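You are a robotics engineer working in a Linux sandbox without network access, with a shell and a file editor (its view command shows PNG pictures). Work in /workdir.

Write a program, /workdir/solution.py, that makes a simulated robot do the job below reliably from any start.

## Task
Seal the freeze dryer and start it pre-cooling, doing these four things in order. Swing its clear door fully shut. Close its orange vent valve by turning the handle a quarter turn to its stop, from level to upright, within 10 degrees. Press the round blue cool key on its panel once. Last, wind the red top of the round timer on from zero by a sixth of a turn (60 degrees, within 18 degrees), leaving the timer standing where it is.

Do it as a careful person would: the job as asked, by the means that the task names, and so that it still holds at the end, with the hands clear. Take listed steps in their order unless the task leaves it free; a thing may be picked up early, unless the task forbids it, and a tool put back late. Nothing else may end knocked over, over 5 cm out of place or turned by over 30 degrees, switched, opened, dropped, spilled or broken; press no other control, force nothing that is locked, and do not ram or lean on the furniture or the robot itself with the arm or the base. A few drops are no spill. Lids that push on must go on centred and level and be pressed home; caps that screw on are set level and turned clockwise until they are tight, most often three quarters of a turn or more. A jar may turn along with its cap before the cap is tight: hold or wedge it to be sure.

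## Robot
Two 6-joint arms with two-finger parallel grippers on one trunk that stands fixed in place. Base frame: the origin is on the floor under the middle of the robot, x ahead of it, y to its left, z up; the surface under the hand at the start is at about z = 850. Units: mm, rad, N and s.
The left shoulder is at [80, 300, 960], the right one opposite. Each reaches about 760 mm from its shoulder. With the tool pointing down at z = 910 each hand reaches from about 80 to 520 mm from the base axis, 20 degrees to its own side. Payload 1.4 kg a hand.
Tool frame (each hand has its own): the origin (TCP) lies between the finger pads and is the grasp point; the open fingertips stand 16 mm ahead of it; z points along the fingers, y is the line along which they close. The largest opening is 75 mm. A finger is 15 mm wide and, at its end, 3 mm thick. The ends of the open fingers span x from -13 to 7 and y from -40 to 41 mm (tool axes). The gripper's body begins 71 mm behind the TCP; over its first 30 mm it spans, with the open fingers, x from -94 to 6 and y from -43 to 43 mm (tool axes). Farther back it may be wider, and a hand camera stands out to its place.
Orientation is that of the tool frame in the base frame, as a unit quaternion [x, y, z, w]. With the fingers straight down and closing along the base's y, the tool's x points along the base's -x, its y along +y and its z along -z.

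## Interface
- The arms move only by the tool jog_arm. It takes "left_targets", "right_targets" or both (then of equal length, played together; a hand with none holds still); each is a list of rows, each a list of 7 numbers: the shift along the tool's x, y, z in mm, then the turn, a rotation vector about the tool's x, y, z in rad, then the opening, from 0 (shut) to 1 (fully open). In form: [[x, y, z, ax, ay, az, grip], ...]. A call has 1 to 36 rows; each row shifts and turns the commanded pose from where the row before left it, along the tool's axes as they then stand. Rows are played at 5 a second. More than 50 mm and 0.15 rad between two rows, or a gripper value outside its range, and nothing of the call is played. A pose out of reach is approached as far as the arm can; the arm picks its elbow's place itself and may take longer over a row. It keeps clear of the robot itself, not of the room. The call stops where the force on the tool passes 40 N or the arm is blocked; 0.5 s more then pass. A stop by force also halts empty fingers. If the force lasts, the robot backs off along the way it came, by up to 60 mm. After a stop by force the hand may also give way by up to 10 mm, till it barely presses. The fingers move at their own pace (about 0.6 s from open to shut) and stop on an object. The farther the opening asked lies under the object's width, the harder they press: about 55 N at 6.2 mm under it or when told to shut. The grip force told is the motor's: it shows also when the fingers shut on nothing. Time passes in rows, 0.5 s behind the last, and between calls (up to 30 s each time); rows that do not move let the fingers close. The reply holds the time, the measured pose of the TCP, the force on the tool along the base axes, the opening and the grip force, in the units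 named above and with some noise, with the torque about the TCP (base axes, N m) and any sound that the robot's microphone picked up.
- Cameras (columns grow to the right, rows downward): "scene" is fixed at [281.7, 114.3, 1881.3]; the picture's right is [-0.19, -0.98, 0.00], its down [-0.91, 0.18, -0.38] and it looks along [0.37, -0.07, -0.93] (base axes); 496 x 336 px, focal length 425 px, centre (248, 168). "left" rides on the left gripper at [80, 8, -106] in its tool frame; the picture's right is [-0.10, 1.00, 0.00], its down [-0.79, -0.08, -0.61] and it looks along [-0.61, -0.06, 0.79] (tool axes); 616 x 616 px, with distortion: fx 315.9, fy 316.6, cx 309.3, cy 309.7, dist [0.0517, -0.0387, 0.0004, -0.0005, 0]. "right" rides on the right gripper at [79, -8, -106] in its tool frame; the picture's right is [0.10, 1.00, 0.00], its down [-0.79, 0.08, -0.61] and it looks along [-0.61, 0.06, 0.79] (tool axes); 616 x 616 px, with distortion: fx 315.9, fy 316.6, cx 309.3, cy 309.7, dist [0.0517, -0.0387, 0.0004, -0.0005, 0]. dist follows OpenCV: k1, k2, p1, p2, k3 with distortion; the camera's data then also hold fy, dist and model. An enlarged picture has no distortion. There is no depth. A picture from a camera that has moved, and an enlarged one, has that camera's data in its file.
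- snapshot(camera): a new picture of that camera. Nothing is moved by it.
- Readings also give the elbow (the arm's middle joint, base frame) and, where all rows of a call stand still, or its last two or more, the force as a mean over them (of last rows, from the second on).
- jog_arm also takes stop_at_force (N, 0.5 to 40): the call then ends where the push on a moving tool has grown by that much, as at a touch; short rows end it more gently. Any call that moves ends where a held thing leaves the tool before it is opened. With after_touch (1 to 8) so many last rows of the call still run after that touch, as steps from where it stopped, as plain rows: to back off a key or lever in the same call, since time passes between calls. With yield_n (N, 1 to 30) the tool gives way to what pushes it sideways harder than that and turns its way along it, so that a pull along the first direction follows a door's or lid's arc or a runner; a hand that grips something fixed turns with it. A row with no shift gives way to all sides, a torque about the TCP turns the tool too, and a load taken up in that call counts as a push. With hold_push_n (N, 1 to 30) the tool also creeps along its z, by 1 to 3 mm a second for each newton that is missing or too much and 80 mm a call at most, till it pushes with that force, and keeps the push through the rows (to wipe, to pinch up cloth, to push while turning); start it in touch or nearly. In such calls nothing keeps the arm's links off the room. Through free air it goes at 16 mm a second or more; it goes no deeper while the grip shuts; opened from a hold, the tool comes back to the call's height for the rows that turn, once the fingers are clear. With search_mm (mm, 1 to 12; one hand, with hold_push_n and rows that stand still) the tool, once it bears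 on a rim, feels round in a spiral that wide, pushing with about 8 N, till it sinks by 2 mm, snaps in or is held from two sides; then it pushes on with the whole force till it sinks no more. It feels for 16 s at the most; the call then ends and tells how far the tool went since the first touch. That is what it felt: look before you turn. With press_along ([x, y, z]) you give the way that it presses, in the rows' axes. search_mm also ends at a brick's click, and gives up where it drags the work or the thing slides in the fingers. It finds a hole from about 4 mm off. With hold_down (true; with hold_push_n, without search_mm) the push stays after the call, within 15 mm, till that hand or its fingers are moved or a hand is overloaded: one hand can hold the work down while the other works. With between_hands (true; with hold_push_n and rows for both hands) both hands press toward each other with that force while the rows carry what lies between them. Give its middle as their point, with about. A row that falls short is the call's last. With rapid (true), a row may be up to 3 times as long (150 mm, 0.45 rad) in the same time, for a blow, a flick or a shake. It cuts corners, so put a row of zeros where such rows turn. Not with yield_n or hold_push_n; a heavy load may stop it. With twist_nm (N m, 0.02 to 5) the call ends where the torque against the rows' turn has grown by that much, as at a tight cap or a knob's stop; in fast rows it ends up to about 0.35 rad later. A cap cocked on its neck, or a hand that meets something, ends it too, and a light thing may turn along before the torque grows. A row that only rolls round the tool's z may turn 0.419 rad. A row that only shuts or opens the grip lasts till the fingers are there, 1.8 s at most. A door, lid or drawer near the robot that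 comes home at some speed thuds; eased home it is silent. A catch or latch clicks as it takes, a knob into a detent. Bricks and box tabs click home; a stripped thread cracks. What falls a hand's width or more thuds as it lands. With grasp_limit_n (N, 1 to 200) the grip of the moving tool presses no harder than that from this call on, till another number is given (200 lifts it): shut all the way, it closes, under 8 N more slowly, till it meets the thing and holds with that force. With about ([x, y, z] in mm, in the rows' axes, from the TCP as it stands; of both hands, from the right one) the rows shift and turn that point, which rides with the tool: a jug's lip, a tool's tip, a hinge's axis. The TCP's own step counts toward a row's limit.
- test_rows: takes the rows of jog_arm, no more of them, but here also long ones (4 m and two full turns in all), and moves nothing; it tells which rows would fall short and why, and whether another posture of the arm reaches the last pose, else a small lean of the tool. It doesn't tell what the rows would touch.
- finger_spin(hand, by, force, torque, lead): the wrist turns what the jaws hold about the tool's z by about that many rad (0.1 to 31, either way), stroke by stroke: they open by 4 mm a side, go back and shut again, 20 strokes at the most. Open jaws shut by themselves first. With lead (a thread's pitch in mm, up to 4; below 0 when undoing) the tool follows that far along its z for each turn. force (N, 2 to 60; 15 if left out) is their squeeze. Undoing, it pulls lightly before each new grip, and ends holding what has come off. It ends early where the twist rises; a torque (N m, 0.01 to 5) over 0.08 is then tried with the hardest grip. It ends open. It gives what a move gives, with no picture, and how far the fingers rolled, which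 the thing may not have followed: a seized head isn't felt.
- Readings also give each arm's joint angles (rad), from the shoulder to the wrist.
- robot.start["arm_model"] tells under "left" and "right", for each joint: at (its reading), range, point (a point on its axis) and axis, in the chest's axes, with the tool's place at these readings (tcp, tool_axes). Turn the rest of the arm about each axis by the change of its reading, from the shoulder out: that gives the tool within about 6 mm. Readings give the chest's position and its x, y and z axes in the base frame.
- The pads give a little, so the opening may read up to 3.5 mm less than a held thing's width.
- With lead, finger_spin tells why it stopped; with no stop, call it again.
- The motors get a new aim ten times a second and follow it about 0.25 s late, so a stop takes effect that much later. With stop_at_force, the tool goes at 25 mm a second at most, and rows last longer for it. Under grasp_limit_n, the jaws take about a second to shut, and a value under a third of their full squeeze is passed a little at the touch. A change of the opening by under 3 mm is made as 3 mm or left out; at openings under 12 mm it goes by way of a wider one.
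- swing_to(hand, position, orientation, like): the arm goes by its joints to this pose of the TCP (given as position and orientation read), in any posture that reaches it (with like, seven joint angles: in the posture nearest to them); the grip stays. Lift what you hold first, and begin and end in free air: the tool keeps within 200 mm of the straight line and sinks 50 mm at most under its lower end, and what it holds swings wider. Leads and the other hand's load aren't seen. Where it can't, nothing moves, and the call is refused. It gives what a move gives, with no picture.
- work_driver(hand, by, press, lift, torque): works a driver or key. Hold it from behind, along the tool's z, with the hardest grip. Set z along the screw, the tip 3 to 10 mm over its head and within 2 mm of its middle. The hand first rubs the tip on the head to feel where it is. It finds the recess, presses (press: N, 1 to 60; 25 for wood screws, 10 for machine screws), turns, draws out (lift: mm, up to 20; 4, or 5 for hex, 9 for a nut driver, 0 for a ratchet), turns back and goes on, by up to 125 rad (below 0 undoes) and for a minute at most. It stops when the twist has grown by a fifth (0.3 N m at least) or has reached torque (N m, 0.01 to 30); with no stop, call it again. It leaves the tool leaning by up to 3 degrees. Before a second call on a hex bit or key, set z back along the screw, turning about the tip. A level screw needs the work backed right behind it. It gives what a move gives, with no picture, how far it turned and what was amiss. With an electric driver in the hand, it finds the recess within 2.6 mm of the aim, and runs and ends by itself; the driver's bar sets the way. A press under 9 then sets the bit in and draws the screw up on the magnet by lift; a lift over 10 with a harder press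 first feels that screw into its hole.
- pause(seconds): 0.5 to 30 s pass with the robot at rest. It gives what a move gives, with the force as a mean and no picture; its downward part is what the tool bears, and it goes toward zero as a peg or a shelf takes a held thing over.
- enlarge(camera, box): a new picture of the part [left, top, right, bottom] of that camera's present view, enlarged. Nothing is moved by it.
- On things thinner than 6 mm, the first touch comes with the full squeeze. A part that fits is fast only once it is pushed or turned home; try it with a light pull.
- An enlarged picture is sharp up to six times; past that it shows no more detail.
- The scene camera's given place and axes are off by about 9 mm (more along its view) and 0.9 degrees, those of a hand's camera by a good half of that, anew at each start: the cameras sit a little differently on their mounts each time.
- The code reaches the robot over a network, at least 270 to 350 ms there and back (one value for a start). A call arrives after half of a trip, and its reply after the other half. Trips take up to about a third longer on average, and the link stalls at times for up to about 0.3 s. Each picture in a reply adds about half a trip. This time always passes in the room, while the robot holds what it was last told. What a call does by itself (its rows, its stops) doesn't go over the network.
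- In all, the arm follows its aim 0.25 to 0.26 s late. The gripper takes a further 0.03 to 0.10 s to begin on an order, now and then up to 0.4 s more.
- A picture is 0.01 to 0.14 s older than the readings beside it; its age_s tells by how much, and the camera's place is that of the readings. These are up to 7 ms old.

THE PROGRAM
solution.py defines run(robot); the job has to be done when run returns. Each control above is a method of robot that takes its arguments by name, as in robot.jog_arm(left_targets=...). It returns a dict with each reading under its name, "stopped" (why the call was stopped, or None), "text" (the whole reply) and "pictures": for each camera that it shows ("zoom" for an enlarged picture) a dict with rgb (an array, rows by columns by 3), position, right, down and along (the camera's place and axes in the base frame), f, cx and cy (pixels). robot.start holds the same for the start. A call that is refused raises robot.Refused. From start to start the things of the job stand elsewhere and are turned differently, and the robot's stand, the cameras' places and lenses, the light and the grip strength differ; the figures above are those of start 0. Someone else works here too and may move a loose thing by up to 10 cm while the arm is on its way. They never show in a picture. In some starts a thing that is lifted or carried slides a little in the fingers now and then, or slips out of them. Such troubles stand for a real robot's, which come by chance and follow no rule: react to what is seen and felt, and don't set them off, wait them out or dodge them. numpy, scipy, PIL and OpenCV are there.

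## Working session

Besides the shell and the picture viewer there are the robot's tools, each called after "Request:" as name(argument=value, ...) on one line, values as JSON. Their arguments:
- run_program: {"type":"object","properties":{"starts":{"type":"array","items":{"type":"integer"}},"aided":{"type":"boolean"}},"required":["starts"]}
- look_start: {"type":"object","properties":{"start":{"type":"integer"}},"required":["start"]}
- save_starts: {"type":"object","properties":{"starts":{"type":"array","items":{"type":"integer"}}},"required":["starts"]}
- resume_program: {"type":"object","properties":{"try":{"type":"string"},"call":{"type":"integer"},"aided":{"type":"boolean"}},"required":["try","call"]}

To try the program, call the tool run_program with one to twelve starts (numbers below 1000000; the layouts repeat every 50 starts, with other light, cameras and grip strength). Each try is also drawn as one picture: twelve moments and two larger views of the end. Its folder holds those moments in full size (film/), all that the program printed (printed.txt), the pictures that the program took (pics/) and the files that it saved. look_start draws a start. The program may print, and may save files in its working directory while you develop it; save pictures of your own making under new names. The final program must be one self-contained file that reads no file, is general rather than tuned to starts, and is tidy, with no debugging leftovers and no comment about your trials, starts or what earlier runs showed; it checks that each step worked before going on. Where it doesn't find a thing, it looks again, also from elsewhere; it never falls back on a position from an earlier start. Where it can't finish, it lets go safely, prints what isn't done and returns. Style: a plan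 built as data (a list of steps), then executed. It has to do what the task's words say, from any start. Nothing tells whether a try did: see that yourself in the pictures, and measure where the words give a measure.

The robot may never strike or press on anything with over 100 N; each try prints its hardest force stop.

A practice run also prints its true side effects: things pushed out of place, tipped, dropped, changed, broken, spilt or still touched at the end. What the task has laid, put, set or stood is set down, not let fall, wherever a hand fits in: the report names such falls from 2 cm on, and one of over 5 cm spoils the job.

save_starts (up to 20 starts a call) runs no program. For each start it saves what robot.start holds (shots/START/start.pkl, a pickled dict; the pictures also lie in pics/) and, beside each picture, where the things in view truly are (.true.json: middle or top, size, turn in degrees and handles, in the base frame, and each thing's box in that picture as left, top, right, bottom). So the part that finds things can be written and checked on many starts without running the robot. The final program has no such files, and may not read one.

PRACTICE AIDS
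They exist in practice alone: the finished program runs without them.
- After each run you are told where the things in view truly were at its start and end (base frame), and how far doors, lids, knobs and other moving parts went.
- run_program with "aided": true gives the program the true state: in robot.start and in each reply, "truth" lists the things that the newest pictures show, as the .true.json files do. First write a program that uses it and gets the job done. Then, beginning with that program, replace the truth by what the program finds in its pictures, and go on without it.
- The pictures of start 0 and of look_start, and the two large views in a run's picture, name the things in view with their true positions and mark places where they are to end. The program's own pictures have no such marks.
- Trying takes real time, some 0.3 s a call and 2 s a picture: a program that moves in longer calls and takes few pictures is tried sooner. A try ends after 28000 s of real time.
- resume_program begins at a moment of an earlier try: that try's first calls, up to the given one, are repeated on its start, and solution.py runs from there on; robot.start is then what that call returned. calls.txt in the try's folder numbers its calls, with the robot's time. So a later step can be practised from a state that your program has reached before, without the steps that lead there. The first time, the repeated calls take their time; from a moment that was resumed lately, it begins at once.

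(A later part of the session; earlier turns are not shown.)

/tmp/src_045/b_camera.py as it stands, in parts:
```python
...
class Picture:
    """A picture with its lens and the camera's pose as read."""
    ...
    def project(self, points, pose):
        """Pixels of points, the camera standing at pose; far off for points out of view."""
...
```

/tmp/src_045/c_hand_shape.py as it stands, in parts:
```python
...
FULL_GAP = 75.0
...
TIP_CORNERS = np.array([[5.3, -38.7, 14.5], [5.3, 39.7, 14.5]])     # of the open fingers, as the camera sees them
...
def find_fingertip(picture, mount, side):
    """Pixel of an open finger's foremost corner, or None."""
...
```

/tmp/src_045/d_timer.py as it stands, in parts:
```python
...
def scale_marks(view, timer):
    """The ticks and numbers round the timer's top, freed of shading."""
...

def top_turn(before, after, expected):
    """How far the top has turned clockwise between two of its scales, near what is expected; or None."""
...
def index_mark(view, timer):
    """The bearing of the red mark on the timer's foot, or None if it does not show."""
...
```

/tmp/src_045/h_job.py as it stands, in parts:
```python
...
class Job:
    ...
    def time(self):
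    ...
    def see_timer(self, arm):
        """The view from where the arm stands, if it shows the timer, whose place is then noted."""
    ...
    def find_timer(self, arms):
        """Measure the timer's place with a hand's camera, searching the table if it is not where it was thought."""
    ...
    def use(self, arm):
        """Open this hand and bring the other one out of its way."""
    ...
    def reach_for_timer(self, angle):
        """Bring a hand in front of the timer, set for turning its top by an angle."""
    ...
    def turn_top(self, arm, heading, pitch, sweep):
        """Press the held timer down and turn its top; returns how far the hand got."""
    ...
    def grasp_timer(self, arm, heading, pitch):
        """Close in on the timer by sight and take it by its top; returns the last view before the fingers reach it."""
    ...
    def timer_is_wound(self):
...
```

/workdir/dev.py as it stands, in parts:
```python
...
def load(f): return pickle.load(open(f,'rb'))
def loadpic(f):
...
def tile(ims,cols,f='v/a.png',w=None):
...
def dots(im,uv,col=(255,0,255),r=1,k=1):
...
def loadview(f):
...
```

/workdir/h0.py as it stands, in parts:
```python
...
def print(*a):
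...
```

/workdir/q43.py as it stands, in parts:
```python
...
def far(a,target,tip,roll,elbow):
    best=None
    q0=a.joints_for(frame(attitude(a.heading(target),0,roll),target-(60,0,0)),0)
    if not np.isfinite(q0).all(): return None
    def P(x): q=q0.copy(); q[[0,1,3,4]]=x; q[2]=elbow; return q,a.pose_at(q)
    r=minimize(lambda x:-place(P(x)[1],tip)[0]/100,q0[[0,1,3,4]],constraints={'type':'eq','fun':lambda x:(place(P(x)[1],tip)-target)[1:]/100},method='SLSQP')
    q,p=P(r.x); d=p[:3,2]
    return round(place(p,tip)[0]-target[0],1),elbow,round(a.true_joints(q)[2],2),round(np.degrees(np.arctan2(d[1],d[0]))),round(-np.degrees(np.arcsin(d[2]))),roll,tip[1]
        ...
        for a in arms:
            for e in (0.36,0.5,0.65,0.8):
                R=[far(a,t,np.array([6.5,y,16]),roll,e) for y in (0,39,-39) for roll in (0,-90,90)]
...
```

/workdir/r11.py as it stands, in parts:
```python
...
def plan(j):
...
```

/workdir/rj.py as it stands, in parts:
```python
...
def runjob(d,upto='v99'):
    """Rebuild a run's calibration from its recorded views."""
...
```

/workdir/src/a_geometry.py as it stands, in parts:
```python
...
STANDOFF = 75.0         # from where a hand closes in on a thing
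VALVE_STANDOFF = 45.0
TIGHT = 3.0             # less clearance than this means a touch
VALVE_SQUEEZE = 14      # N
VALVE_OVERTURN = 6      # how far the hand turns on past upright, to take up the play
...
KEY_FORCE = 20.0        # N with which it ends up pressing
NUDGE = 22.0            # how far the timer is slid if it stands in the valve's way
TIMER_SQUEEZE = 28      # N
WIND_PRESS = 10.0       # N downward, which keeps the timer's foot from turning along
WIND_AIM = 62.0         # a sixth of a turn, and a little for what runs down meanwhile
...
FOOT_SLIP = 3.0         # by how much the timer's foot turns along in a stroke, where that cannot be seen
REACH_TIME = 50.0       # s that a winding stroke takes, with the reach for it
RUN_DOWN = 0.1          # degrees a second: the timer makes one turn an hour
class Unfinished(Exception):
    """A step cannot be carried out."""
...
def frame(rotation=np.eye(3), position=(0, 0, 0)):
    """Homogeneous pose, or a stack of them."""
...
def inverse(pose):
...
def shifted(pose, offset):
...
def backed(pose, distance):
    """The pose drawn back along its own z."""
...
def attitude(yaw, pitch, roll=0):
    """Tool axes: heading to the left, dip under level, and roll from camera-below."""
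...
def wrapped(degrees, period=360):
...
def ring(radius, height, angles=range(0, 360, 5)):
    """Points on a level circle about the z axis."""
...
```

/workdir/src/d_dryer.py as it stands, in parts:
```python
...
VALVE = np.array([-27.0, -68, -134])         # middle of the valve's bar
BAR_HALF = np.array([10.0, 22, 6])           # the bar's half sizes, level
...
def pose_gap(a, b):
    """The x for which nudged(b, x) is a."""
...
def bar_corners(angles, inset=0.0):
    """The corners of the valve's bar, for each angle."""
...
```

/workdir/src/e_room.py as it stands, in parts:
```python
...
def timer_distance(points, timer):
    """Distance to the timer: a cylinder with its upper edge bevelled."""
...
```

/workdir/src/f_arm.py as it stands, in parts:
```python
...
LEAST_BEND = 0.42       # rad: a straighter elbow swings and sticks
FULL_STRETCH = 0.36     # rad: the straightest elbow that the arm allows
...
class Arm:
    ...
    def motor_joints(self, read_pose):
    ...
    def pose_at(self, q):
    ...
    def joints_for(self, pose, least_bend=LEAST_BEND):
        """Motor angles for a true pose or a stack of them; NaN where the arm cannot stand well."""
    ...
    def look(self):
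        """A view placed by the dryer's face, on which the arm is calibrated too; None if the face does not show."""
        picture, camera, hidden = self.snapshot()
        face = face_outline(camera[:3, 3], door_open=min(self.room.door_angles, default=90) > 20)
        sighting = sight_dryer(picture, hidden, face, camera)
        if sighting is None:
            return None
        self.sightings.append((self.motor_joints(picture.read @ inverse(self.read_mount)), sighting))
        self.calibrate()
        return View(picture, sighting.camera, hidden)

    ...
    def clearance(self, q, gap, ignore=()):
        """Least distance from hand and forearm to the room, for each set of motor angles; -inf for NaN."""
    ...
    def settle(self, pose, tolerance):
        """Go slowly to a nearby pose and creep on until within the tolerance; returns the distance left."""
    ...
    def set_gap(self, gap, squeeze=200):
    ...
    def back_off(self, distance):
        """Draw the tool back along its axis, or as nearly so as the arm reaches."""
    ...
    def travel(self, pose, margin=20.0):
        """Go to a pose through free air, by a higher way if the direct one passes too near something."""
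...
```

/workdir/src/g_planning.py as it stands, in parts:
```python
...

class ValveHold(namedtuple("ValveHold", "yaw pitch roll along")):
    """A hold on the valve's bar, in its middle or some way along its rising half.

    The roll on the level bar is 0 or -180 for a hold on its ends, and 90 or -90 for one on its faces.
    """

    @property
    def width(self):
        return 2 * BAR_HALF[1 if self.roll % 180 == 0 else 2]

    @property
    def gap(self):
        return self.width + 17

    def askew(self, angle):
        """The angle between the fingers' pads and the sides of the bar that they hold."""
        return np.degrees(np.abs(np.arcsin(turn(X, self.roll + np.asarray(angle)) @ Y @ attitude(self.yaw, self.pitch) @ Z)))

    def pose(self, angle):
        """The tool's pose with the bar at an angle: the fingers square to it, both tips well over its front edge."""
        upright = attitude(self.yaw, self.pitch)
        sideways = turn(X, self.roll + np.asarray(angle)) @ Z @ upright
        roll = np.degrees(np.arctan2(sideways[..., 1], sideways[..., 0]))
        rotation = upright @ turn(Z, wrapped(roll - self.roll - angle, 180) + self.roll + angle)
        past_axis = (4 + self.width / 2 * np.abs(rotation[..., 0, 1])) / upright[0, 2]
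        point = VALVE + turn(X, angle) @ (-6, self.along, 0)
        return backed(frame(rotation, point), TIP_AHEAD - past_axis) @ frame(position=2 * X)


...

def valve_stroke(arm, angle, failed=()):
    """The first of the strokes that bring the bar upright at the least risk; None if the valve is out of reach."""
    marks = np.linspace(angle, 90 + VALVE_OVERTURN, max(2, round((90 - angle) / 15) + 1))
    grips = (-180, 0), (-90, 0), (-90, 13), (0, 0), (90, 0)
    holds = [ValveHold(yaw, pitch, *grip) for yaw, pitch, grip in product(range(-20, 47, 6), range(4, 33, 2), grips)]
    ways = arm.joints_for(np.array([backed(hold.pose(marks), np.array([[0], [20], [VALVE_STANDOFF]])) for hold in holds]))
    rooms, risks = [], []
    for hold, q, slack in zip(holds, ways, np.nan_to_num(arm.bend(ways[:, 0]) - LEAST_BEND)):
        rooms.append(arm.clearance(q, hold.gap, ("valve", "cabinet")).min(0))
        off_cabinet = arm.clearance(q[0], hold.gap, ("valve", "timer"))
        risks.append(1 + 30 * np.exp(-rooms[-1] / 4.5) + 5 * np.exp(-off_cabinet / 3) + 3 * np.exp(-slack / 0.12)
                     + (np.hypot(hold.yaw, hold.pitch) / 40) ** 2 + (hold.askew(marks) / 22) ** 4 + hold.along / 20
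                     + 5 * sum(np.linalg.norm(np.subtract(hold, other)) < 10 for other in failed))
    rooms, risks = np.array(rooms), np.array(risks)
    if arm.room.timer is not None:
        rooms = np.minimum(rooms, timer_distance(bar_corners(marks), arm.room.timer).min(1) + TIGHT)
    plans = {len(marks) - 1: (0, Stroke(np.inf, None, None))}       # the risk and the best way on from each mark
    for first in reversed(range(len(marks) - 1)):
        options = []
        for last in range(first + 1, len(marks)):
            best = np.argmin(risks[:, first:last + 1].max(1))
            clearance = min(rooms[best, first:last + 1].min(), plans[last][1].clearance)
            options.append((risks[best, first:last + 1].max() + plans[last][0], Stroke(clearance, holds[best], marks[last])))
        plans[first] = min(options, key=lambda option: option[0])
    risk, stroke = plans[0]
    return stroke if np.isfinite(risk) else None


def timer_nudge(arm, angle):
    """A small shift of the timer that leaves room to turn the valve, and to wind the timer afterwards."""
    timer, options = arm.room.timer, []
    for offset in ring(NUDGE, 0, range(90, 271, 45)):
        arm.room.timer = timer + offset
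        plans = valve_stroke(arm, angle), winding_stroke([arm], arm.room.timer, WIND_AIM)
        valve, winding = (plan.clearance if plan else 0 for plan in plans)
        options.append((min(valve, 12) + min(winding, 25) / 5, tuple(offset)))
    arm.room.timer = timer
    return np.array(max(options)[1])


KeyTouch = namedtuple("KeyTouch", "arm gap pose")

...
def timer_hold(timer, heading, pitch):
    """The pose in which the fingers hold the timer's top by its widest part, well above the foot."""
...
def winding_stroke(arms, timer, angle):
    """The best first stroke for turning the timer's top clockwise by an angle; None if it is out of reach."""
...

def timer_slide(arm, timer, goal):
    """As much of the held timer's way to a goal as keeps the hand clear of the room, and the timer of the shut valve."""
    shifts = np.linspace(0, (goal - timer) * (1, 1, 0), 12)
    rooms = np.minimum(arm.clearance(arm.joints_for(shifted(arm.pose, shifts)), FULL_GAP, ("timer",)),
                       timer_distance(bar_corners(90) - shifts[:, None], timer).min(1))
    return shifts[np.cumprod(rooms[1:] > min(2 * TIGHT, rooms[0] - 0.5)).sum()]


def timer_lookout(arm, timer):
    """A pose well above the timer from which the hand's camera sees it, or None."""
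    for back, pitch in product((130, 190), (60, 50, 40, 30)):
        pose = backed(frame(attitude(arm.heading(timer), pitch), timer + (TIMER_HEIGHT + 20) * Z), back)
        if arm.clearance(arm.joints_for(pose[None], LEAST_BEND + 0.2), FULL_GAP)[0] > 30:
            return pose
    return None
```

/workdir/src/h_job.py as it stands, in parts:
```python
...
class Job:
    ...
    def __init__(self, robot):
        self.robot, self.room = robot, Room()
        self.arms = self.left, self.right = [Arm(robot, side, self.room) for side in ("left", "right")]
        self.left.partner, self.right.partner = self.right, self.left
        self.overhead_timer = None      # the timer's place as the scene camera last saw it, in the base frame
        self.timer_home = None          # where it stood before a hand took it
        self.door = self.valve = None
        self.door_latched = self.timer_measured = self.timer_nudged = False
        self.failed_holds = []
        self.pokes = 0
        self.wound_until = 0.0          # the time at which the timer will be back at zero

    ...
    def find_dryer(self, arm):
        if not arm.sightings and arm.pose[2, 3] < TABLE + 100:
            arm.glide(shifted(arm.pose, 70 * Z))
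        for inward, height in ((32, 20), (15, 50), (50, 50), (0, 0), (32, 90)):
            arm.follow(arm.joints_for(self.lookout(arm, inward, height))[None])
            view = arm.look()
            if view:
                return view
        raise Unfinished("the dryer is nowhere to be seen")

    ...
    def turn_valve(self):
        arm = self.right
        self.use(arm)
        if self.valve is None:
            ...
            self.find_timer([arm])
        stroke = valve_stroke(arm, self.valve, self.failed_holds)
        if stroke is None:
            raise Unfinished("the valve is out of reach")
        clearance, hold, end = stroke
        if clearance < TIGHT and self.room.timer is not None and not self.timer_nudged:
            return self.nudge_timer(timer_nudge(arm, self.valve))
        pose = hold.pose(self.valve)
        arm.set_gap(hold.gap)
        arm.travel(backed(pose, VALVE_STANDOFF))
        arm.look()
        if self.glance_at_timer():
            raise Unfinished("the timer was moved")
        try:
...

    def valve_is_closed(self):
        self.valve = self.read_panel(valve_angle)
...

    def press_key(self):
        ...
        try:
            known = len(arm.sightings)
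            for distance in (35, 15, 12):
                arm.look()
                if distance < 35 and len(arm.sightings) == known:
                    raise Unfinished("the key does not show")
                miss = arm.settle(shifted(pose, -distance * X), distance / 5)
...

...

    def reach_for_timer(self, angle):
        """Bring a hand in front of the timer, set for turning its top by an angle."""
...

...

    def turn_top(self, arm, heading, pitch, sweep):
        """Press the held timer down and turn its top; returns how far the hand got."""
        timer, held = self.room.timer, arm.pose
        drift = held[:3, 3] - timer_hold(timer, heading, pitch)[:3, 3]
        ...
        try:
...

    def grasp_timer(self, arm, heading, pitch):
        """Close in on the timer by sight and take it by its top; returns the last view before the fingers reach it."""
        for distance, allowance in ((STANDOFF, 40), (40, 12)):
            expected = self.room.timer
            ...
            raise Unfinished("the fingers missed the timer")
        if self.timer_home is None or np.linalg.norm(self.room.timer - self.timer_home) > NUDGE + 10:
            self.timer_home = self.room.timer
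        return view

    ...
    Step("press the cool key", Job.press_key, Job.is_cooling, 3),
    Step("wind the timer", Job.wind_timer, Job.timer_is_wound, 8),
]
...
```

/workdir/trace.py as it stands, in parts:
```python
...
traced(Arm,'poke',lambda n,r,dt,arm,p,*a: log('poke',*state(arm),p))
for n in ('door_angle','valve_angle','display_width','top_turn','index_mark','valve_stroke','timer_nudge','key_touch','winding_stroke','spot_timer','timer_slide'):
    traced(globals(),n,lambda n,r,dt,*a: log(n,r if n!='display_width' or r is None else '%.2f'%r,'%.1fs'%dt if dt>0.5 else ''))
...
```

```bash
cd /workdir; sed -i 's/target-(60,0,0)/target-(110,0,0)/; s/for e in (0.36,0.5,0.65,0.8)/for e in (0.4,0.5,0.6,0.7,0.8)/' q43.py; python3 q43.py 037_start0 046_start128 045_start78 | grep -v 'key left .* 0.[78] '; python3 -c "
import pickle,numpy as np
m=pickle.load(open('shots/0/start.pkl','rb'))['arm_model']['right']; print(np.array(m['range']).round(2).tolist()); print(np.array(m['point']).round().tolist(), m['tcp'])"
```

```text
037_start0 [(array([ 795.,  -35., 1062.]), array([-0. ,  0.1,  0.2,  3.7, -0.5,  1.7])), (array([ 799.,  -32., 1061.]), array([-0.1,  0.1, -1. , -5.4,  0.5, -3.7]))]
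  valve right -7.0 0.4 1.34 -5.0 10.0 90.0 39.0 | shut -10.0 0.4 1.34 26.0 2.0 -90.0 0.0
  valve right 12.8 0.5 1.2 28.0 10.0 -90.0 -39.0 | shut 9.8 0.5 1.2 28.0 2.0 -90.0 0.0
  valve right 21.2 0.6 1.13 -3.0 10.0 90.0 39.0 | shut 18.2 0.6 1.13 29.0 2.0 -90.0 0.0
  valve right 22.2 0.7 1.12 29.0 10.0 -90.0 -39.0 | shut 19.2 0.7 1.12 29.0 2.0 -90.0 0.0
  valve right 19.2 0.8 1.15 30.0 10.0 -90.0 -39.0 | shut 16.2 0.8 1.15 29.0 2.0 -90.0 0.0
  key left -12.6 0.4 -0.07 -7.0 1.0 -90.0 -39.0 | shut -15.8 0.4 -0.07 -7.0 -7.0 -90.0 0.0
  key left -6.3 0.5 0.15 -7.0 -15.0 -90.0 39.0 | shut -9.5 0.5 0.15 -8.0 -7.0 -90.0 0.0
  key left -6.4 0.6 0.33 -8.0 1.0 -90.0 -39.0 | shut -9.6 0.6 0.33 -8.0 -7.0 -90.0 0.0
  key right -58.1 0.4 1.28 -1.0 -15.0 90.0 -39.0 | shut -61.2 0.4 1.29 0.0 -7.0 90.0 0.0
  key right -40.4 0.5 1.16 1.0 -15.0 90.0 -39.0 | shut -43.5 0.5 1.16 33.0 -7.0 -90.0 0.0
  key right -33.2 0.6 1.1 34.0 1.0 -90.0 -39.0 | shut -36.2 0.6 1.1 3.0 -7.0 90.0 0.0
  key right -32.8 0.7 1.1 35.0 -15.0 -90.0 39.0 | shut -35.9 0.7 1.1 34.0 -7.0 -90.0 0.0
  key right -36.3 0.8 1.13 35.0 1.0 -90.0 -39.0 | shut -39.4 0.8 1.13 35.0 -7.0 -90.0 0.0
046_start128 [(array([ 807.,   20., 1062.]), array([0. , 0.3, 0.3, 4.1, 1.7, 5. ])), (array([ 799.,   23., 1067.]), array([ 0. ,  0.6, -0.1, -4.6, -0.8,  1.3]))]
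  valve right 8.1 0.4 1.1 34.0 12.0 -90.0 -39.0 | shut 5.1 0.4 1.1 34.0 4.0 -90.0 0.0
  valve right 17.3 0.5 1.01 34.0 11.0 -90.0 -39.0 | shut 14.2 0.5 1.01 34.0 3.0 -90.0 0.0
  valve right 19.3 0.6 0.99 34.0 11.0 -90.0 -39.0 | shut 16.3 0.6 0.99 34.0 3.0 -90.0 0.0
  valve right 17.0 0.7 1.02 34.0 11.0 -90.0 -39.0 | shut 13.9 0.7 1.02 34.0 3.0 -90.0 0.0
  valve right 11.9 0.8 1.06 35.0 11.0 -90.0 -39.0 | shut 8.9 0.8 1.06 34.0 3.0 -90.0 0.0
  key left -9.6 0.4 -0.22 -4.0 -15.0 -90.0 39.0 | shut -12.7 0.4 -0.22 -5.0 -7.0 -90.0 0.0
  key left 2.5 0.5 0.04 -4.0 -15.0 -90.0 39.0 | shut -0.6 0.5 0.04 -5.0 -7.0 -90.0 0.0
  key left 5.3 0.6 0.25 -5.0 1.0 -90.0 -39.0 | shut 2.2 0.6 0.25 -36.0 -7.0 90.0 0.0
  key right -49.7 0.4 1.04 39.0 2.0 -90.0 -39.0 | shut -52.9 0.4 1.04 39.0 -6.0 -90.0 0.0
  key right -42.4 0.5 0.97 39.0 2.0 -90.0 -39.0 | shut -45.6 0.5 0.97 39.0 -6.0 -90.0 0.0
  key right -41.4 0.6 0.96 40.0 -15.0 -90.0 39.0 | shut -44.6 0.6 0.96 40.0 -7.0 -90.0 0.0
  key right -44.4 0.7 0.99 40.0 1.0 -90.0 -39.0 | shut -47.6 0.7 0.99 40.0 -7.0 -90.0 0.0
  key right -50.0 0.8 1.04 40.0 1.0 -90.0 -39.0 | shut -53.2 0.8 1.04 40.0 -7.0 -90.0 0.0
045_start78 [(array([ 803.,   18., 1060.]), array([ 0.1,  0.5, -0.3,  4.5,  1.5,  5.2])), (array([ 802.,   20., 1061.]), array([ 0. , -0.2, -0.2, -2. , -0.7,  1.5]))]
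  valve right 37.0 0.4 0.76 34.0 10.0 -90.0 -39.0 | shut 33.9 0.4 0.76 34.0 2.0 -90.0 0.0
  valve right 36.8 0.5 0.77 34.0 10.0 -90.0 -39.0 | shut 33.7 0.5 0.77 34.0 2.0 -90.0 0.0
  valve right 34.1 0.6 0.8 34.0 10.0 -90.0 -39.0 | shut 31.0 0.6 0.8 34.0 2.0 -90.0 0.0
  valve right 29.3 0.7 0.86 35.0 10.0 -90.0 -39.0 | shut 26.3 0.7 0.86 34.0 2.0 -90.0 0.0
  valve right 22.9 0.8 0.94 35.0 10.0 -90.0 -39.0 | shut 19.9 0.8 0.94 35.0 2.0 -90.0 0.0
  key left -3.1 0.4 -0.18 -4.0 -15.0 -90.0 39.0 | shut -6.2 0.4 -0.18 -5.0 -6.0 -90.0 0.0
  key left 7.1 0.5 0.07 -5.0 1.0 -90.0 -39.0 | shut 4.0 0.5 0.07 -5.0 -7.0 -90.0 0.0
  key left 9.0 0.6 0.27 -5.0 -15.0 -90.0 39.0 | shut 5.9 0.6 0.27 -6.0 -7.0 -90.0 0.0
  key right -25.1 0.4 0.76 40.0 1.0 -90.0 -39.0 | shut -28.3 0.4 0.76 40.0 -7.0 -90.0 0.0
  key right -25.3 0.5 0.77 40.0 1.0 -90.0 -39.0 | shut -28.5 0.5 0.77 40.0 -7.0 -90.0 0.0
  key right -28.1 0.6 0.8 40.0 1.0 -90.0 -39.0 | shut -31.3 0.6 0.8 40.0 -7.0 -90.0 0.0
  key right -33.1 0.7 0.86 40.0 1.0 -90.0 -39.0 | shut -36.3 0.7 0.86 40.0 -7.0 -90.0 0.0
  key right -39.8 0.8 0.93 41.0 -15.0 -90.0 39.0 | shut -43.0 0.8 0.93 40.0 -7.0 -90.0 0.0
[[-2.58, 3.02], [-1.54, 2.06], [0.0, 0.0], [0.03, 3.05], [-1.54, 1.54], [0.03, 3.11], [-2.06, 2.06]]
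[[60.0, -300.0, -41.0], [80.0, -300.0, 0.0], [80.0, -300.0, 0.0], [198.0, -300.0, 236.0], [442.0, -300.0, 171.0], [483.0, -300.0, 97.0], [444.0, -300.0, 61.0]] [401.3, -299.7, -70.1]
```

```bash
cd /workdir; cat > q44.py <<'E'
exec(open('rj.py').read())
for d in sys.argv[1:]:
    j=runjob(d); arm=j.right; marks=np.linspace(0,96,7)
    grips = (-180, 0), (-90, 0), (-90, 13), (0, 0), (90, 0)
    holds = [ValveHold(yaw, pitch, *grip) for yaw, pitch, grip in product(range(-20, 47, 6), range(-4, 33, 2), grips)]
    P=np.array([h.pose(marks) for h in holds]); dep=np.arange(-12,14,2.)
    for lb in (LEAST_BEND,FULL_STRETCH):
        q=arm.joints_for(shifted(P,dep[:,None,None,None]*X),lb); reach=np.where(np.isfinite(q).all(-1),dep[:,None,None],-99).max(0)
        print(d,lb)
        for k in range(6):
            r=reach[:,k:k+2].min(1); b=np.argmax(r); print('  ',marks[k],r[b],tuple(holds[b]),(r>=0).sum(),'clear %.0f'%arm.clearance(arm.joints_for(shifted(P[b,k:k+2],min(r[b],0)*X),lb),holds[b].gap,('valve','timer')).min())
E
python3 q44.py 046_start128 037_start0
```

```text
046_start128 0.42
   0.0 4.0 (4, 4, 90, 0) 29 clear 15
   16.0 2.0 (28, -4, -90, 0) 9 clear -2
   32.0 0.0 (22, -4, -90, 0) 4 clear -18
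   48.0 0.0 (4, -4, 0, 0) 11 clear -11
   64.0 2.0 (4, -2, 0, 0) 16 clear 12
   80.0 2.0 (4, -2, 0, 0) 18 clear 12
046_start128 0.36
   0.0 4.0 (4, 2, 90, 0) 35 clear 12
   16.0 2.0 (28, -4, -90, 0) 10 clear -2
   32.0 0.0 (4, -4, 0, 0) 10 clear -25
   48.0 2.0 (4, -2, 0, 0) 14 clear -7
   64.0 4.0 (4, 0, 0, 0) 18 clear 17
   80.0 4.0 (4, 0, 0, 0) 28 clear 14
037_start0 0.42
   0.0 6.0 (-2, 2, 90, 0) 68 clear 12
   16.0 4.0 (22, -4, -90, 0) 29 clear -0
   32.0 4.0 (22, -4, -90, 0) 29 clear -18
   48.0 4.0 (-2, -4, 0, 0) 30 clear -11
   64.0 6.0 (-2, -2, 0, 0) 47 clear 12
   80.0 6.0 (-2, 0, 0, 0) 51 clear 14
037_start0 0.36
   0.0 6.0 (-2, 0, 90, 0) 78 clear 9
   16.0 6.0 (22, -4, -90, 0) 39 clear -0
   32.0 4.0 (-2, -4, 0, 0) 35 clear -25
   48.0 6.0 (-2, -4, 0, 0) 36 clear -11
   64.0 6.0 (-2, -2, 0, 0) 58 clear 12
   80.0 6.0 (-2, 0, 0, 0) 60 clear 14
```

```bash
cd /workdir; for d in runs/04[56]_start{21,71,121,78,128,62,70,67,63} runs/044_*; do [ -f $d/log.txt ] || continue; echo "${d#runs/} $(grep 'look.* l [0-9]' $d/log.txt | tail -1 | sed 's/.*D //') | $(grep 'look.* r [0-9]' $d/log.txt | tail -1| sed 's/.*D //')"; done | sort -t t -k3; python3 - <<'E'
exec(open('rj.py').read())
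for d in ('046_start128','045_start78'):
    j=runjob(d); print(d,[pose_gap(a.mount,a.read_mount) for a in j.arms])
E
```

```text
046_start121 [ 752.    18.5 1061.7] [-0.   0.2  0.1 -1.9 -0.1  1.5] | [ 746.8   25.3 1063.3] [-0.   0.1 -0.2 -3.2 -2.   0.5]
046_start128 [ 806.6   19.8 1062.3] [0.  0.3 0.3 4.1 1.7 4.9] | [ 798.3   22.6 1066.7] [ 0.   0.6 -0.1 -4.6 -0.8  1.3]
045_start21 [ 751.1   17.8 1063. ] [-0.   0.3  0.  -2.2  0.2  1.7] | [ 747.3   25.  1062.4] [-0.  -0.  -0.2 -3.1 -2.5  0.2]
044_start61 [ 805.   -19.7 1061.7] [ 0.   0.  -0.1 -1.4  0.2 -0.8] | [ 800.7  -31.5 1061.5] [ 0.1  0.  -0.9  4.6  0.2 -1.4]
045_start62 [ 804.6  -31.6 1062.2] [-0.   0.4  0.2  0.6 -0.1 -3.7] | [ 804.7  -33.6 1060.9] [-0.   0.4 -0.1  0.9  0.1  0.5]
044_start62 [ 805.4  -22.4 1062.1] [ 0.  -0.   0.   0.6  1.1 -3. ] | [ 806.5  -33.8 1058.9] [-0.   0.8 -0.3  1.   0.5  0.5]
044_start63 [ 806.2  -26.4 1062.1] [-0.   0.   0.1  1.6  0.1 -0.4] | [ 802.9  -30.8 1060.7] [-0.   0.7 -0.2 -0.4 -0.4  1. ]
045_start63 [ 806.2  -32.1 1062.6] [-0.   0.5  0.2  1.3 -0.4 -0.8] | [ 802.   -30.2 1062.2] [-0.   0.5 -0.3 -0.5 -0.7  0.9]
044_start67 [ 794.6  -40.1 1062. ] [ 0.   0.   0.1  1.1 -1.   2.8] | [ 802.5  -34.6 1061.2] [-0.1  0.7 -0.6 -1.1  0.1 -2.4]
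045_start67 [ 807.5  -30.  1062.4] [-0.   0.5  0.1  0.4  0.5  3.5] | [ 802.2  -33.5 1062.2] [-0.1  0.5 -0.9 -0.7 -0.1 -2.4]
044_start70 [ 802.2  -26.9 1062. ] [ 0.  -0.1 -0.2 -3.3 -0.4  1.8] | [ 802.6  -32.2 1060.6] [ 0.1 -0.1  0.   4.6 -1.3 -0.8]
045_start70 [ 804.1  -32.6 1063. ] [ 0.   0.4 -0.1 -3.7 -0.8  1.5] | [ 802.9  -32.6 1061.1] [ 0.  -0.1  0.4  4.3 -1.6 -0.7]
045_start71 [ 753.6   18.5 1061.3] [ 0.   0.2  0.2 -1.8  0.4  1.6] | [ 747.1   26.1 1063.4] [-0.   0.1 -0.2 -3.3 -2.2  0.2]
044_start78 [ 786.2   -0.5 1062.5] [ 0.   0.   0.3  4.5 -1.4  3.7] | [ 801.3   22.6 1062.1] [-0.  -0.1 -0.1 -2.3 -1.3  1.2]
045_start78 [ 802.3   16.9 1059.1] [ 0.   0.8 -0.3  4.4  1.   5.1] | [ 802.7   19.8 1061.6] [ 0.  -0.2 -0.2 -2.  -0.8  1.5]
046_start128 [array([-3.96, -0.49, -1.9 ,  0.41, -1.35, -0.38]), array([ 2.05, -1.46,  0.22,  1.5 ,  0.56, -1.47])]
045_start78 [array([ 6.1 , -1.1 , -3.17,  0.35,  0.99,  0.42]), array([-1.92, -2.64, -7.45,  0.65, -1.91,  0.37])]
```

```bash
cd /workdir; cat > q45.py <<'E'
exec(open('rj.py').read())
j=runjob('046_start128'); a=j.right; ims=[]
for p in [Picture(loadpic('runs/046_start128/pics/000_right.png'))]+[loadview(f'runs/046_start128/v0{k}.pkl')[0].picture for k in (2,4,5)]:
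    px=[find_fingertip(p,a.read_mount,s) for s in (-1,1)]; print(px,p.project(TIP_CORNERS,a.mount).round(1).tolist(),p.project(TIP_CORNERS,a.read_mount).round(1).tolist())
    for u in p.project(TIP_CORNERS,a.mount):
        K=5; o=(u-(20,15)).astype(int); im=cv2.resize(p.rgb[o[1]:o[1]+45,o[0]:o[0]+40],None,fx=K,fy=K,interpolation=cv2.INTER_CUBIC); dots(im,u-o,(255,0,255),2,K); ims.append(im)
tile(ims,8)
for q,s in a.sightings: print(q.round(2),pose_gap(a.pose_at(q)@a.mount,s.camera))
E
python3 q45.py
```

```text
[array([230.35, 273.84]), array([402.82, 290.26])] [[230.3, 274.0], [402.8, 290.1]] [[226.0, 269.1], [400.2, 283.8]]
[array([230.19, 274.09]), array([403.38, 290.01])] [[230.3, 274.0], [402.8, 290.1]] [[226.0, 269.1], [400.2, 283.8]]
[array([255.2 , 276.09]), array([415.45, 307.76])] [[230.3, 274.0], [402.8, 290.1]] [[226.0, 269.1], [400.2, 283.8]]
[array([230.3 , 274.09]), array([403.17, 290.51])] [[230.3, 274.0], [402.8, 290.1]] [[226.0, 269.1], [400.2, 283.8]]
[-0.01 -0.42  2.16  0.27  1.05 -0.24] [ 4.91 -1.01  5.56 -3.18  1.13  0.84]
[ 0.26  0.24  1.67  0.14  1.25 -0.17] [ 0.52  0.67  3.81 -2.01  0.75  0.9 ]
[0.38 0.63 1.15 0.3  1.68 0.01] [-0.7   1.67  0.66 -0.07  0.66  0.13]
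[0.37 0.63 1.15 0.32 1.68 0.02] [-0.17  0.06  1.16 -0.14  0.86 -1.29]
[0.37 0.63 1.14 0.3  1.68 0.02] [-0.51 -0.17  2.18 -0.06  1.14 -1.02]
[0.37 0.63 1.14 0.31 1.67 0.02] [-0.53 -0.05  1.48  0.1   0.8  -0.93]
[0.37 0.63 1.14 0.31 1.67 0.02] [-0.46  0.02  1.79  0.14  0.85 -0.82]
[0.37 0.63 1.13 0.32 1.68 0.02] [-0.85  0.94  1.88 -0.08  1.13 -0.78]
[0.37 0.63 1.13 0.32 1.67 0.02] [-0.91  0.72  2.08 -0.1   1.15 -0.52]
[0.37 0.63 1.13 0.32 1.67 0.02] [-0.98  1.    1.87 -0.13  1.05 -0.37]
[0.37 0.63 1.14 0.32 1.67 0.02] [-1.05  1.21  1.82 -0.2   1.07 -0.51]
```

View /workdir/v/a.png

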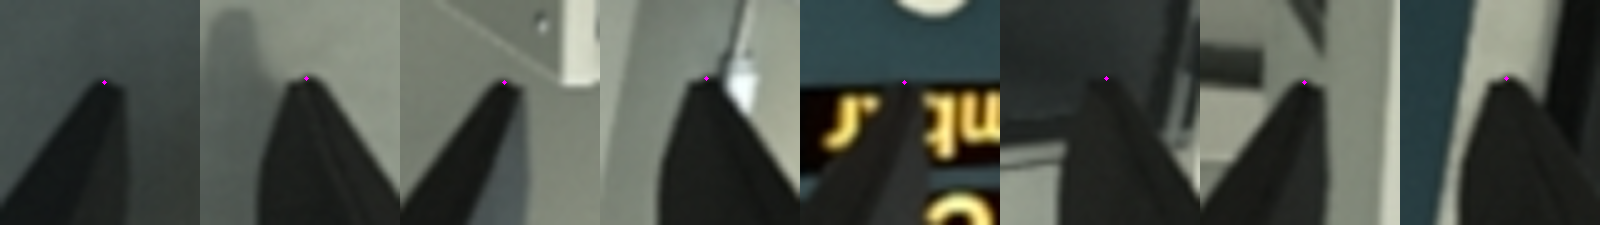

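```bash
cd /workdir; for d in runs/046_start3* runs/045_start{54,55,63,65,67,70}; do echo "${d#runs/} $(grep 'winding_stroke\|timer_slide' $d/log.txt | sed 's/.*winding_stroke//; s/.*timer_slide//; s/ [0-9.]*s$//' | tr '\n' ' ')"; done; grep -A40 '== press' runs/046_start31/log.txt | grep 'grip\|bear\|top_turn\|index\|spot_timer \[ *-' | cut -c1-110
```

```text
046_start30  (42.1 right 80 47.7 65.0)  [-2.1  3.8  0. ]  
046_start31  (16.5 right 34 40.8 36.5)  [-4.7  1.6  0. ]   (20.1 right 30 52.4 38.4)  [-2.6 -2.7 -0. ]  
046_start32  (42.0 right 70 57.5 65.0)  [-0.9  1.8  0. ]  
046_start33  (41.8 right 70 62.5 65.0)  [-1.1  1.5  0. ]  
046_start34  (41.2 right 60 66.5 65.0)  [-2.1  0.9  0. ]  
046_start35  (39.5 right 80 62.2 65.0)  [-2.  3.  0.]  
046_start36  (39.8 right 80 18.1 65.0)  [-1.   6.7  0. ]  
046_start37  (31.4 right 34 43.1 65.0)  [-4.2  5.1  0. ]  
046_start38  (41.0 right 80 52.1 65.0)  [0.3 3.7 0. ]  
046_start39  (42.6 left 70 5.1 65.0)  [0.6 1.8 0. ]  
045_start54  (40.8 right 80 59.4 65.0) 
045_start55  (40.2 right 80 63.4 65.0) 
045_start63  (37.9 right 39 47.0 62.0)  (37.9 right 45 46.8 62.0)  (37.9 right 45 45.6 62.0)  (37.9 right 45 44.0 62.0)  (37.9 right 39 43.1 62.0)  (37.9 right 45 14.1 0.0)   (38.9 right 45 45.6 65.0) 
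045_start65  (12.5 right 27 12.7 31.0)  (15.3 right 34 22.6 31.0)  (22.0 right 39 31.5 31.0)  (20.1 right 34 40.0 31.0)  (14.4 right 30 43.9 20.7)  (17.4 right 34 25.4 0.0)   (21.0 right 34 41.5 32.5)  (17.1 right 34 46.3 41.1) 
045_start67  (41.4 right 60 42.0 65.0) 
045_start70  (41.8 right 60 64.7 65.0) 
  219 spot_timer [ -60.3 -122.8 -209.3] 
  219 spot_timer [ -60.7 -119.9 -209.7] 
  235 grip r [ -64.7 -124.  -153.4] F [ 1.7 -1.6  1.6] gap 60.5 bend 1.02 
  235 index_mark None 
  241 bear r [ -62.2 -122.1 -154. ] F [-2.6 -1.3 -0.1] gap 60.5 bend 1.17 
  250 spot_timer [ -58.2 -120.6 -209.1] 
  250 top_turn 36.0 
  250 index_mark None 
  262 spot_timer [ -63.5 -119.5 -208.9] 
  277 grip r [ -67.1 -121.5 -153. ] F [-9.6 -0.5  0.3] gap 60.5 bend 0.96 
  277 index_mark None 
  283 bear r [ -65.5 -119.9 -153.2] F [ 0.9 -0.3 -0.7] gap 60.5 bend 1.35 
  289 top_turn 37.0 
  289 index_mark None 
```

```bash
cd /workdir; python3 - <<'E'
def sub(p,pairs):
    s=open(p).read()
    for a,b in pairs:
        if isinstance(a,tuple): a=s[s.index(a[0]):s.index(a[1])]
        assert s.count(a)==1,(p,a[:60],s.count(a)); s=s.replace(a,b)
    open(p,'w').write(s)
sub('src/g_planning.py',[
('''"yaw pitch roll along")):''','''"yaw pitch roll along bite")):'''),
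('''some way along its rising half.
''','''some way along its rising half; the tips bite past its front.
'''),
("both tips well over its front edge","both tips over its front edge"),
("(-6, self.along, 0)","(self.bite - 4 - BAR_HALF[0], self.along, 0)"),
("def valve_stroke(arm, angle, failed=()):","def valve_stroke(arm, angle, failed=(), bite=8):"),
("holds = [ValveHold(yaw, pitch, *grip) for yaw, pitch, grip in product(range(-20, 47, 6), range(4, 33, 2), grips)]",
 "holds = [ValveHold(yaw, pitch, *grip, bite)\n             for yaw, pitch, grip in product(range(-20, 47, 6), range(4, 33, 2), grips)]"),
(("def timer_nudge","KeyTouch = "),'''def valve_lookout(arm):
    """The pose nearest to the valve that the arm takes with ease, or None."""
    poses = backed(frame(attitude(arm.heading(VALVE), 10, -90), VALVE), np.arange(VALVE_STANDOFF, 150, 5))
    free = arm.clearance(arm.joints_for(poses, LEAST_BEND + 0.1), FULL_GAP) > 10
    return poses[np.argmax(free)] if free.any() else None


'''),
(("def timer_slide","def timer_lookout"),'''def roomiest_place(arms, home, valve=None):
    """The place near the timer's own that leaves most room to wind it, and to turn the valve if that is still to do."""
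    room, options = arms[0].room, []
    timer = room.timer
    for offset in ring(NUDGE, 0, range(90, 271, 45)):
        room.timer = home + offset
        plans = valve is not None and valve_stroke(arms[0], valve), winding_stroke(arms, room.timer, WIND_AIM)
        for_valve, for_winding = (plan.clearance if plan else 0 for plan in plans)
        options.append((min(for_valve, 12) + min(for_winding, 25) / 5, tuple(room.timer)))
    room.timer = timer
    return np.array(max(options)[1])


def timer_slide(arm, goal, valve):
    """As much of the held timer's way to a goal as keeps the hand clear of the room, and the timer of the valve's bar."""
    timer = arm.room.timer
    shifts = np.linspace(0, (goal - timer) * (1, 1, 0), 12)
    rooms = np.minimum(arm.clearance(arm.joints_for(shifted(arm.pose, shifts)), FULL_GAP, ("timer",)),
                       timer_distance(bar_corners(valve) - shifts[:, None], timer).min(1))
    return shifts[np.cumprod(rooms[1:] > min(2 * TIGHT, rooms[0] - 0.5)).sum()]


'''),
])
sub('src/f_arm.py',[
('''        self.sightings.append((self.motor_joints(picture.read @ inverse(self.read_mount)), sighting))
''','''        q = self.motor_joints(picture.read @ inverse(self.read_mount))
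        self.sightings = [old for old in self.sightings if np.abs(old[0] - q).max() > 0.05] + [(q, sighting)]
'''),
])
sub('src/h_job.py',[
('''        self.timer_home = None          # where it stood before a hand took it
''','''        self.timer_home = None          # where it stood before it was slid
'''),
('''        self.door_latched = self.timer_measured = self.timer_nudged = False
''','''        self.door_latched = self.timer_measured = self.reached_out = False
'''),
(('''        stroke = valve_stroke(arm, self.valve, self.failed_holds)''','''        pose = hold.pose(self.valve)'''),
'''        stroke = valve_stroke(arm, self.valve, self.failed_holds)
        if stroke is None and not self.reached_out:
            self.reach_out(arm)
            stroke = valve_stroke(arm, self.valve, self.failed_holds)
        stroke = stroke or valve_stroke(arm, self.valve, self.failed_holds, bite=4)
        if stroke is None:
            raise Unfinished("the valve is out of reach")
        clearance, hold, end = stroke
        if clearance < TIGHT and self.make_room([arm], self.valve):
            return
'''),
('''    def valve_is_closed(self):''','''    def reach_out(self, arm):
        """Look at the dryer with the arm stretched out, which shows best how far it truly reaches."""
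        self.reached_out = True
        pose = valve_lookout(arm)
        if pose is not None:
            arm.travel(pose)
            arm.look()

    def valve_is_closed(self):'''),
('''            known = len(arm.sightings)
            for distance in (35, 15, 12):
                arm.look()
                if distance < 35 and len(arm.sightings) == known:
''','''            seen = False
            for distance in (35, 15, 12):
                seen = arm.look() or seen
                if distance < 35 and not seen:
'''),
(("    def reach_for_timer","    def turn_top"),'''    def reach_for_timer(self, winding):
        """Bring a hand in front of the timer, set for a stroke."""
        if winding is None or winding.clearance < -TIGHT:
            self.timer_measured = False
            raise Unfinished("the timer is out of reach")
        self.use(winding.arm)
        winding.arm.travel(backed(timer_hold(self.room.timer, winding.heading, winding.pitch), STANDOFF))

    def make_room(self, arms, valve=None):
        """Slide the timer a little out of a tight place; False if there is no better one."""
        if self.room.timer is None:
            return False
        if self.timer_home is None or np.linalg.norm(self.room.timer - self.timer_home) > NUDGE + 10:
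            self.timer_home = self.room.timer
        goal = roomiest_place(arms, self.timer_home, valve)
        if np.linalg.norm(goal - self.room.timer) < LEAST_SLIDE or self.slides >= MOST_SLIDES:
            return False
        winding = winding_stroke(self.arms, self.room.timer, 0)
        self.reach_for_timer(winding)
        try:
            self.grasp_timer(winding)
            self.slide_timer(winding.arm, goal)
        finally:
            winding.arm.set_gap(FULL_GAP)
            winding.arm.back_off(STANDOFF)
        return True

    def slide_timer(self, arm, goal):
        self.slides += 1
        offset = timer_slide(arm, goal, self.valve)
        arm.settle(shifted(arm.pose, offset), 3)
        self.room.timer, self.overhead_timer, self.timer_measured = self.room.timer + offset, None, False

    def wind_timer(self):
        self.find_timer(self.arms)
        wound_by_then = max(self.wound - REACH_TIME * RUN_DOWN, 0)
        winding = winding_stroke(self.arms, self.room.timer, WIND_AIM + FOOT_SLIP - wound_by_then)
        if (winding is None or winding.clearance < 2 * TIGHT) and self.make_room(self.arms):
            return
        self.reach_for_timer(winding)
        arm = winding.arm
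        try:
            view = self.grasp_timer(winding)
            scale, mark = scale_marks(view, self.room.timer), index_mark(view, self.room.timer)
            turned = self.turn_top(winding)
            self.wound += turned - FOOT_SLIP
            away = 0 if self.timer_home is None else np.linalg.norm(self.room.timer - self.timer_home)
            if self.timer_is_wound() and LEAST_SLIDE < away < NUDGE + 10:
                self.slide_timer(arm, self.timer_home)
        finally:
            arm.set_gap(FULL_GAP)
            arm.back_off(40)
        view = self.see_timer(arm)
        if view:
            seen = top_turn(scale, scale_marks(view, self.room.timer), turned)
            mark_now = index_mark(view, self.room.timer)
            self.wound += 0 if seen is None else seen - turned
            self.wound += 0 if mark is None or mark_now is None else FOOT_SLIP - wrapped(mark - mark_now)
        arm.back_off(STANDOFF - 40)

'''),
('''    def turn_top(self, arm, heading, pitch, sweep):
        """Press the held timer down and turn its top; returns how far the hand got."""
''','''    def turn_top(self, winding):
        """Press the held timer down and turn its top; returns how far the hand got."""
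        _, arm, pitch, heading, sweep = winding
'''),
('''    def grasp_timer(self, arm, heading, pitch):
        """Close in on the timer by sight and take it by its top; returns the last view before the fingers reach it."""
''','''    def grasp_timer(self, winding):
        """Close in on the timer by sight and take it by its top; returns the last view before the fingers reach it."""
        _, arm, pitch, heading, _ = winding
'''),
('''        if self.timer_home is None or np.linalg.norm(self.room.timer - self.timer_home) > NUDGE + 10:
            self.timer_home = self.room.timer
        return view''','''        return view'''),
("        self.pokes = 0\n","        self.pokes = self.slides = 0\n"),
("Job.timer_is_wound, 8)","Job.timer_is_wound, 10)"),
])
sub('src/a_geometry.py',[
("NUDGE = 22.0            # how far the timer is slid if it stands in the valve's way\n",
 "NUDGE = 22.0            # how far the timer is slid if it stands in the valve's way, or too tight to be wound\nLEAST_SLIDE = 9.0\nMOST_SLIDES = 3\n"),
])
E
sed -i "s/'timer_nudge'/'roomiest_place'/" trace.py
cat > q46.py <<'E'
exec(open('rj.py').read())
for d,u in (('046_start128','v05'),('037_start0','v99')):
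    j=runjob(d,u); p=valve_lookout(j.right); print(d,p[:3,3],j.right.joints_for(p),[(b,valve_stroke(j.right,0,(),b)) for b in (8,4)])
j=runjob('046_start121'); print(roomiest_place(j.arms,j.room.timer),winding_stroke(j.arms,j.room.timer,0))
E
python3 q46.py | sed 's/np.float64//g'
```

```text
046_start128 [ -68.95  -82.28 -126.19] [ 0.42  1.15  1.02 -0.36  1.67 -1.58] [(8, None), (4, Stroke(clearance=(-1.6240892901137158), hold=ValveHold(yaw=22, pitch=4, roll=-90, along=0, bite=4), end=(48.0)))]
037_start0 [ -69.74  -79.72 -126.19] [ 0.33  1.11  1.11 -0.37  1.62 -1.5 ] [(8, Stroke(clearance=(-7.022037558453462), hold=ValveHold(yaw=22, pitch=4, roll=-90, along=0, bite=8), end=(32.0))), (4, Stroke(clearance=(8.03690667778929), hold=ValveHold(yaw=22, pitch=4, roll=-90, along=13, bite=4), end=(48.0)))]
[ -74.56    3.56 -212.  ] Winding(clearance=(8.113205930852875), arm=<__main__.Arm object at 0x7fd9281289d0>, pitch=27, heading=(-14.844674532278525), sweep=0.0)
```

```bash
cd /workdir; cat > sub.py <<'E'
def sub(p,pairs):
    s=open(p).read()
    for a,b in pairs:
        if isinstance(a,tuple): a=s[s.index(a[0]):s.index(a[1])]
        assert s.count(a)==1,(p,a[:60],s.count(a)); s=s.replace(a,b)
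    open(p,'w').write(s)
E
python3 - <<'E'
from sub import sub
sub('src/g_planning.py',[
("def valve_stroke(arm, angle, failed=(), bite=8):","def valve_stroke(arm, angle, failed=()):"),
("for yaw, pitch, grip in product(range(-20, 47, 6), range(4, 33, 2), grips)]","for yaw, pitch, grip, bite in product(range(-20, 47, 6), range(4, 33, 2), grips, (VALVE_BITE, VALVE_BITE / 2))]"),
("                     + 5 * sum(np.linalg.norm(","                     + 4 * (hold.bite < VALVE_BITE) + 5 * sum(np.linalg.norm("),
('''    for offset in ring(NUDGE, 0, range(90, 271, 45)):
        room.timer = home + offset
''','''    for spot in [timer, *(home + ring(NUDGE, 0, range(90, 271, 45)))]:
        room.timer = spot
'''),
("min(for_winding, 25) / 5, tuple(room.timer)))","min(for_winding, 25) / 5 + (spot is timer), tuple(spot)))"),
])
sub('src/h_job.py',[
('''        if stroke is None and not self.reached_out:
''','''        if not self.reached_out and (stroke is None or stroke.hold.bite < VALVE_BITE):
'''),
('''        stroke = stroke or valve_stroke(arm, self.valve, self.failed_holds, bite=4)
''',''),
])
sub('src/a_geometry.py',[("VALVE_SQUEEZE = 14 ","VALVE_BITE = 8          # how far the fingertips reach over its bar\nVALVE_SQUEEZE = 14 ")])
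E
cat > q46.py <<'E'
exec(open('rj.py').read())
for d,u in (('046_start128','v05'),('037_start0','v99'),('045_start63','v05'),('045_start65','v05'),('045_start78','v05')):
    j=runjob(d,u); t=time.time(); s=valve_stroke(j.right,0); print(d,s,time.time()-t)
    if s and s[0]<TIGHT: print('   ',roomiest_place([j.right],j.room.timer,0)-j.room.timer)
j=runjob('046_start121'); print(roomiest_place(j.arms,j.room.timer))
E
python3 q46.py | sed 's/np.float64//g'; ./mk.sh
```

```text
046_start128 Stroke(clearance=(-1.6240892901667507), hold=ValveHold(yaw=22, pitch=4, roll=-90, along=0, bite=4.0), end=(48.0)) 8.337972640991211
    [0. 0. 0.]
037_start0 Stroke(clearance=(8.03690667778929), hold=ValveHold(yaw=22, pitch=4, roll=-90, along=13, bite=4.0), end=(48.0)) 7.912781715393066
045_start63 Stroke(clearance=(4.1300903226515615), hold=ValveHold(yaw=-2, pitch=18, roll=0, along=0, bite=8), end=(32.0)) 9.862488508224487
045_start65 Stroke(clearance=(-1.2388881023644611), hold=ValveHold(yaw=-14, pitch=18, roll=-90, along=13, bite=8), end=(96.0)) 10.76121187210083
    [-15.56 -15.56   0.  ]
045_start78 Stroke(clearance=(16.726745457670887), hold=ValveHold(yaw=22, pitch=8, roll=-90, along=13, bite=8), end=(48.0)) 9.294559001922607
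[ -74.56    3.56 -212.  ]
```

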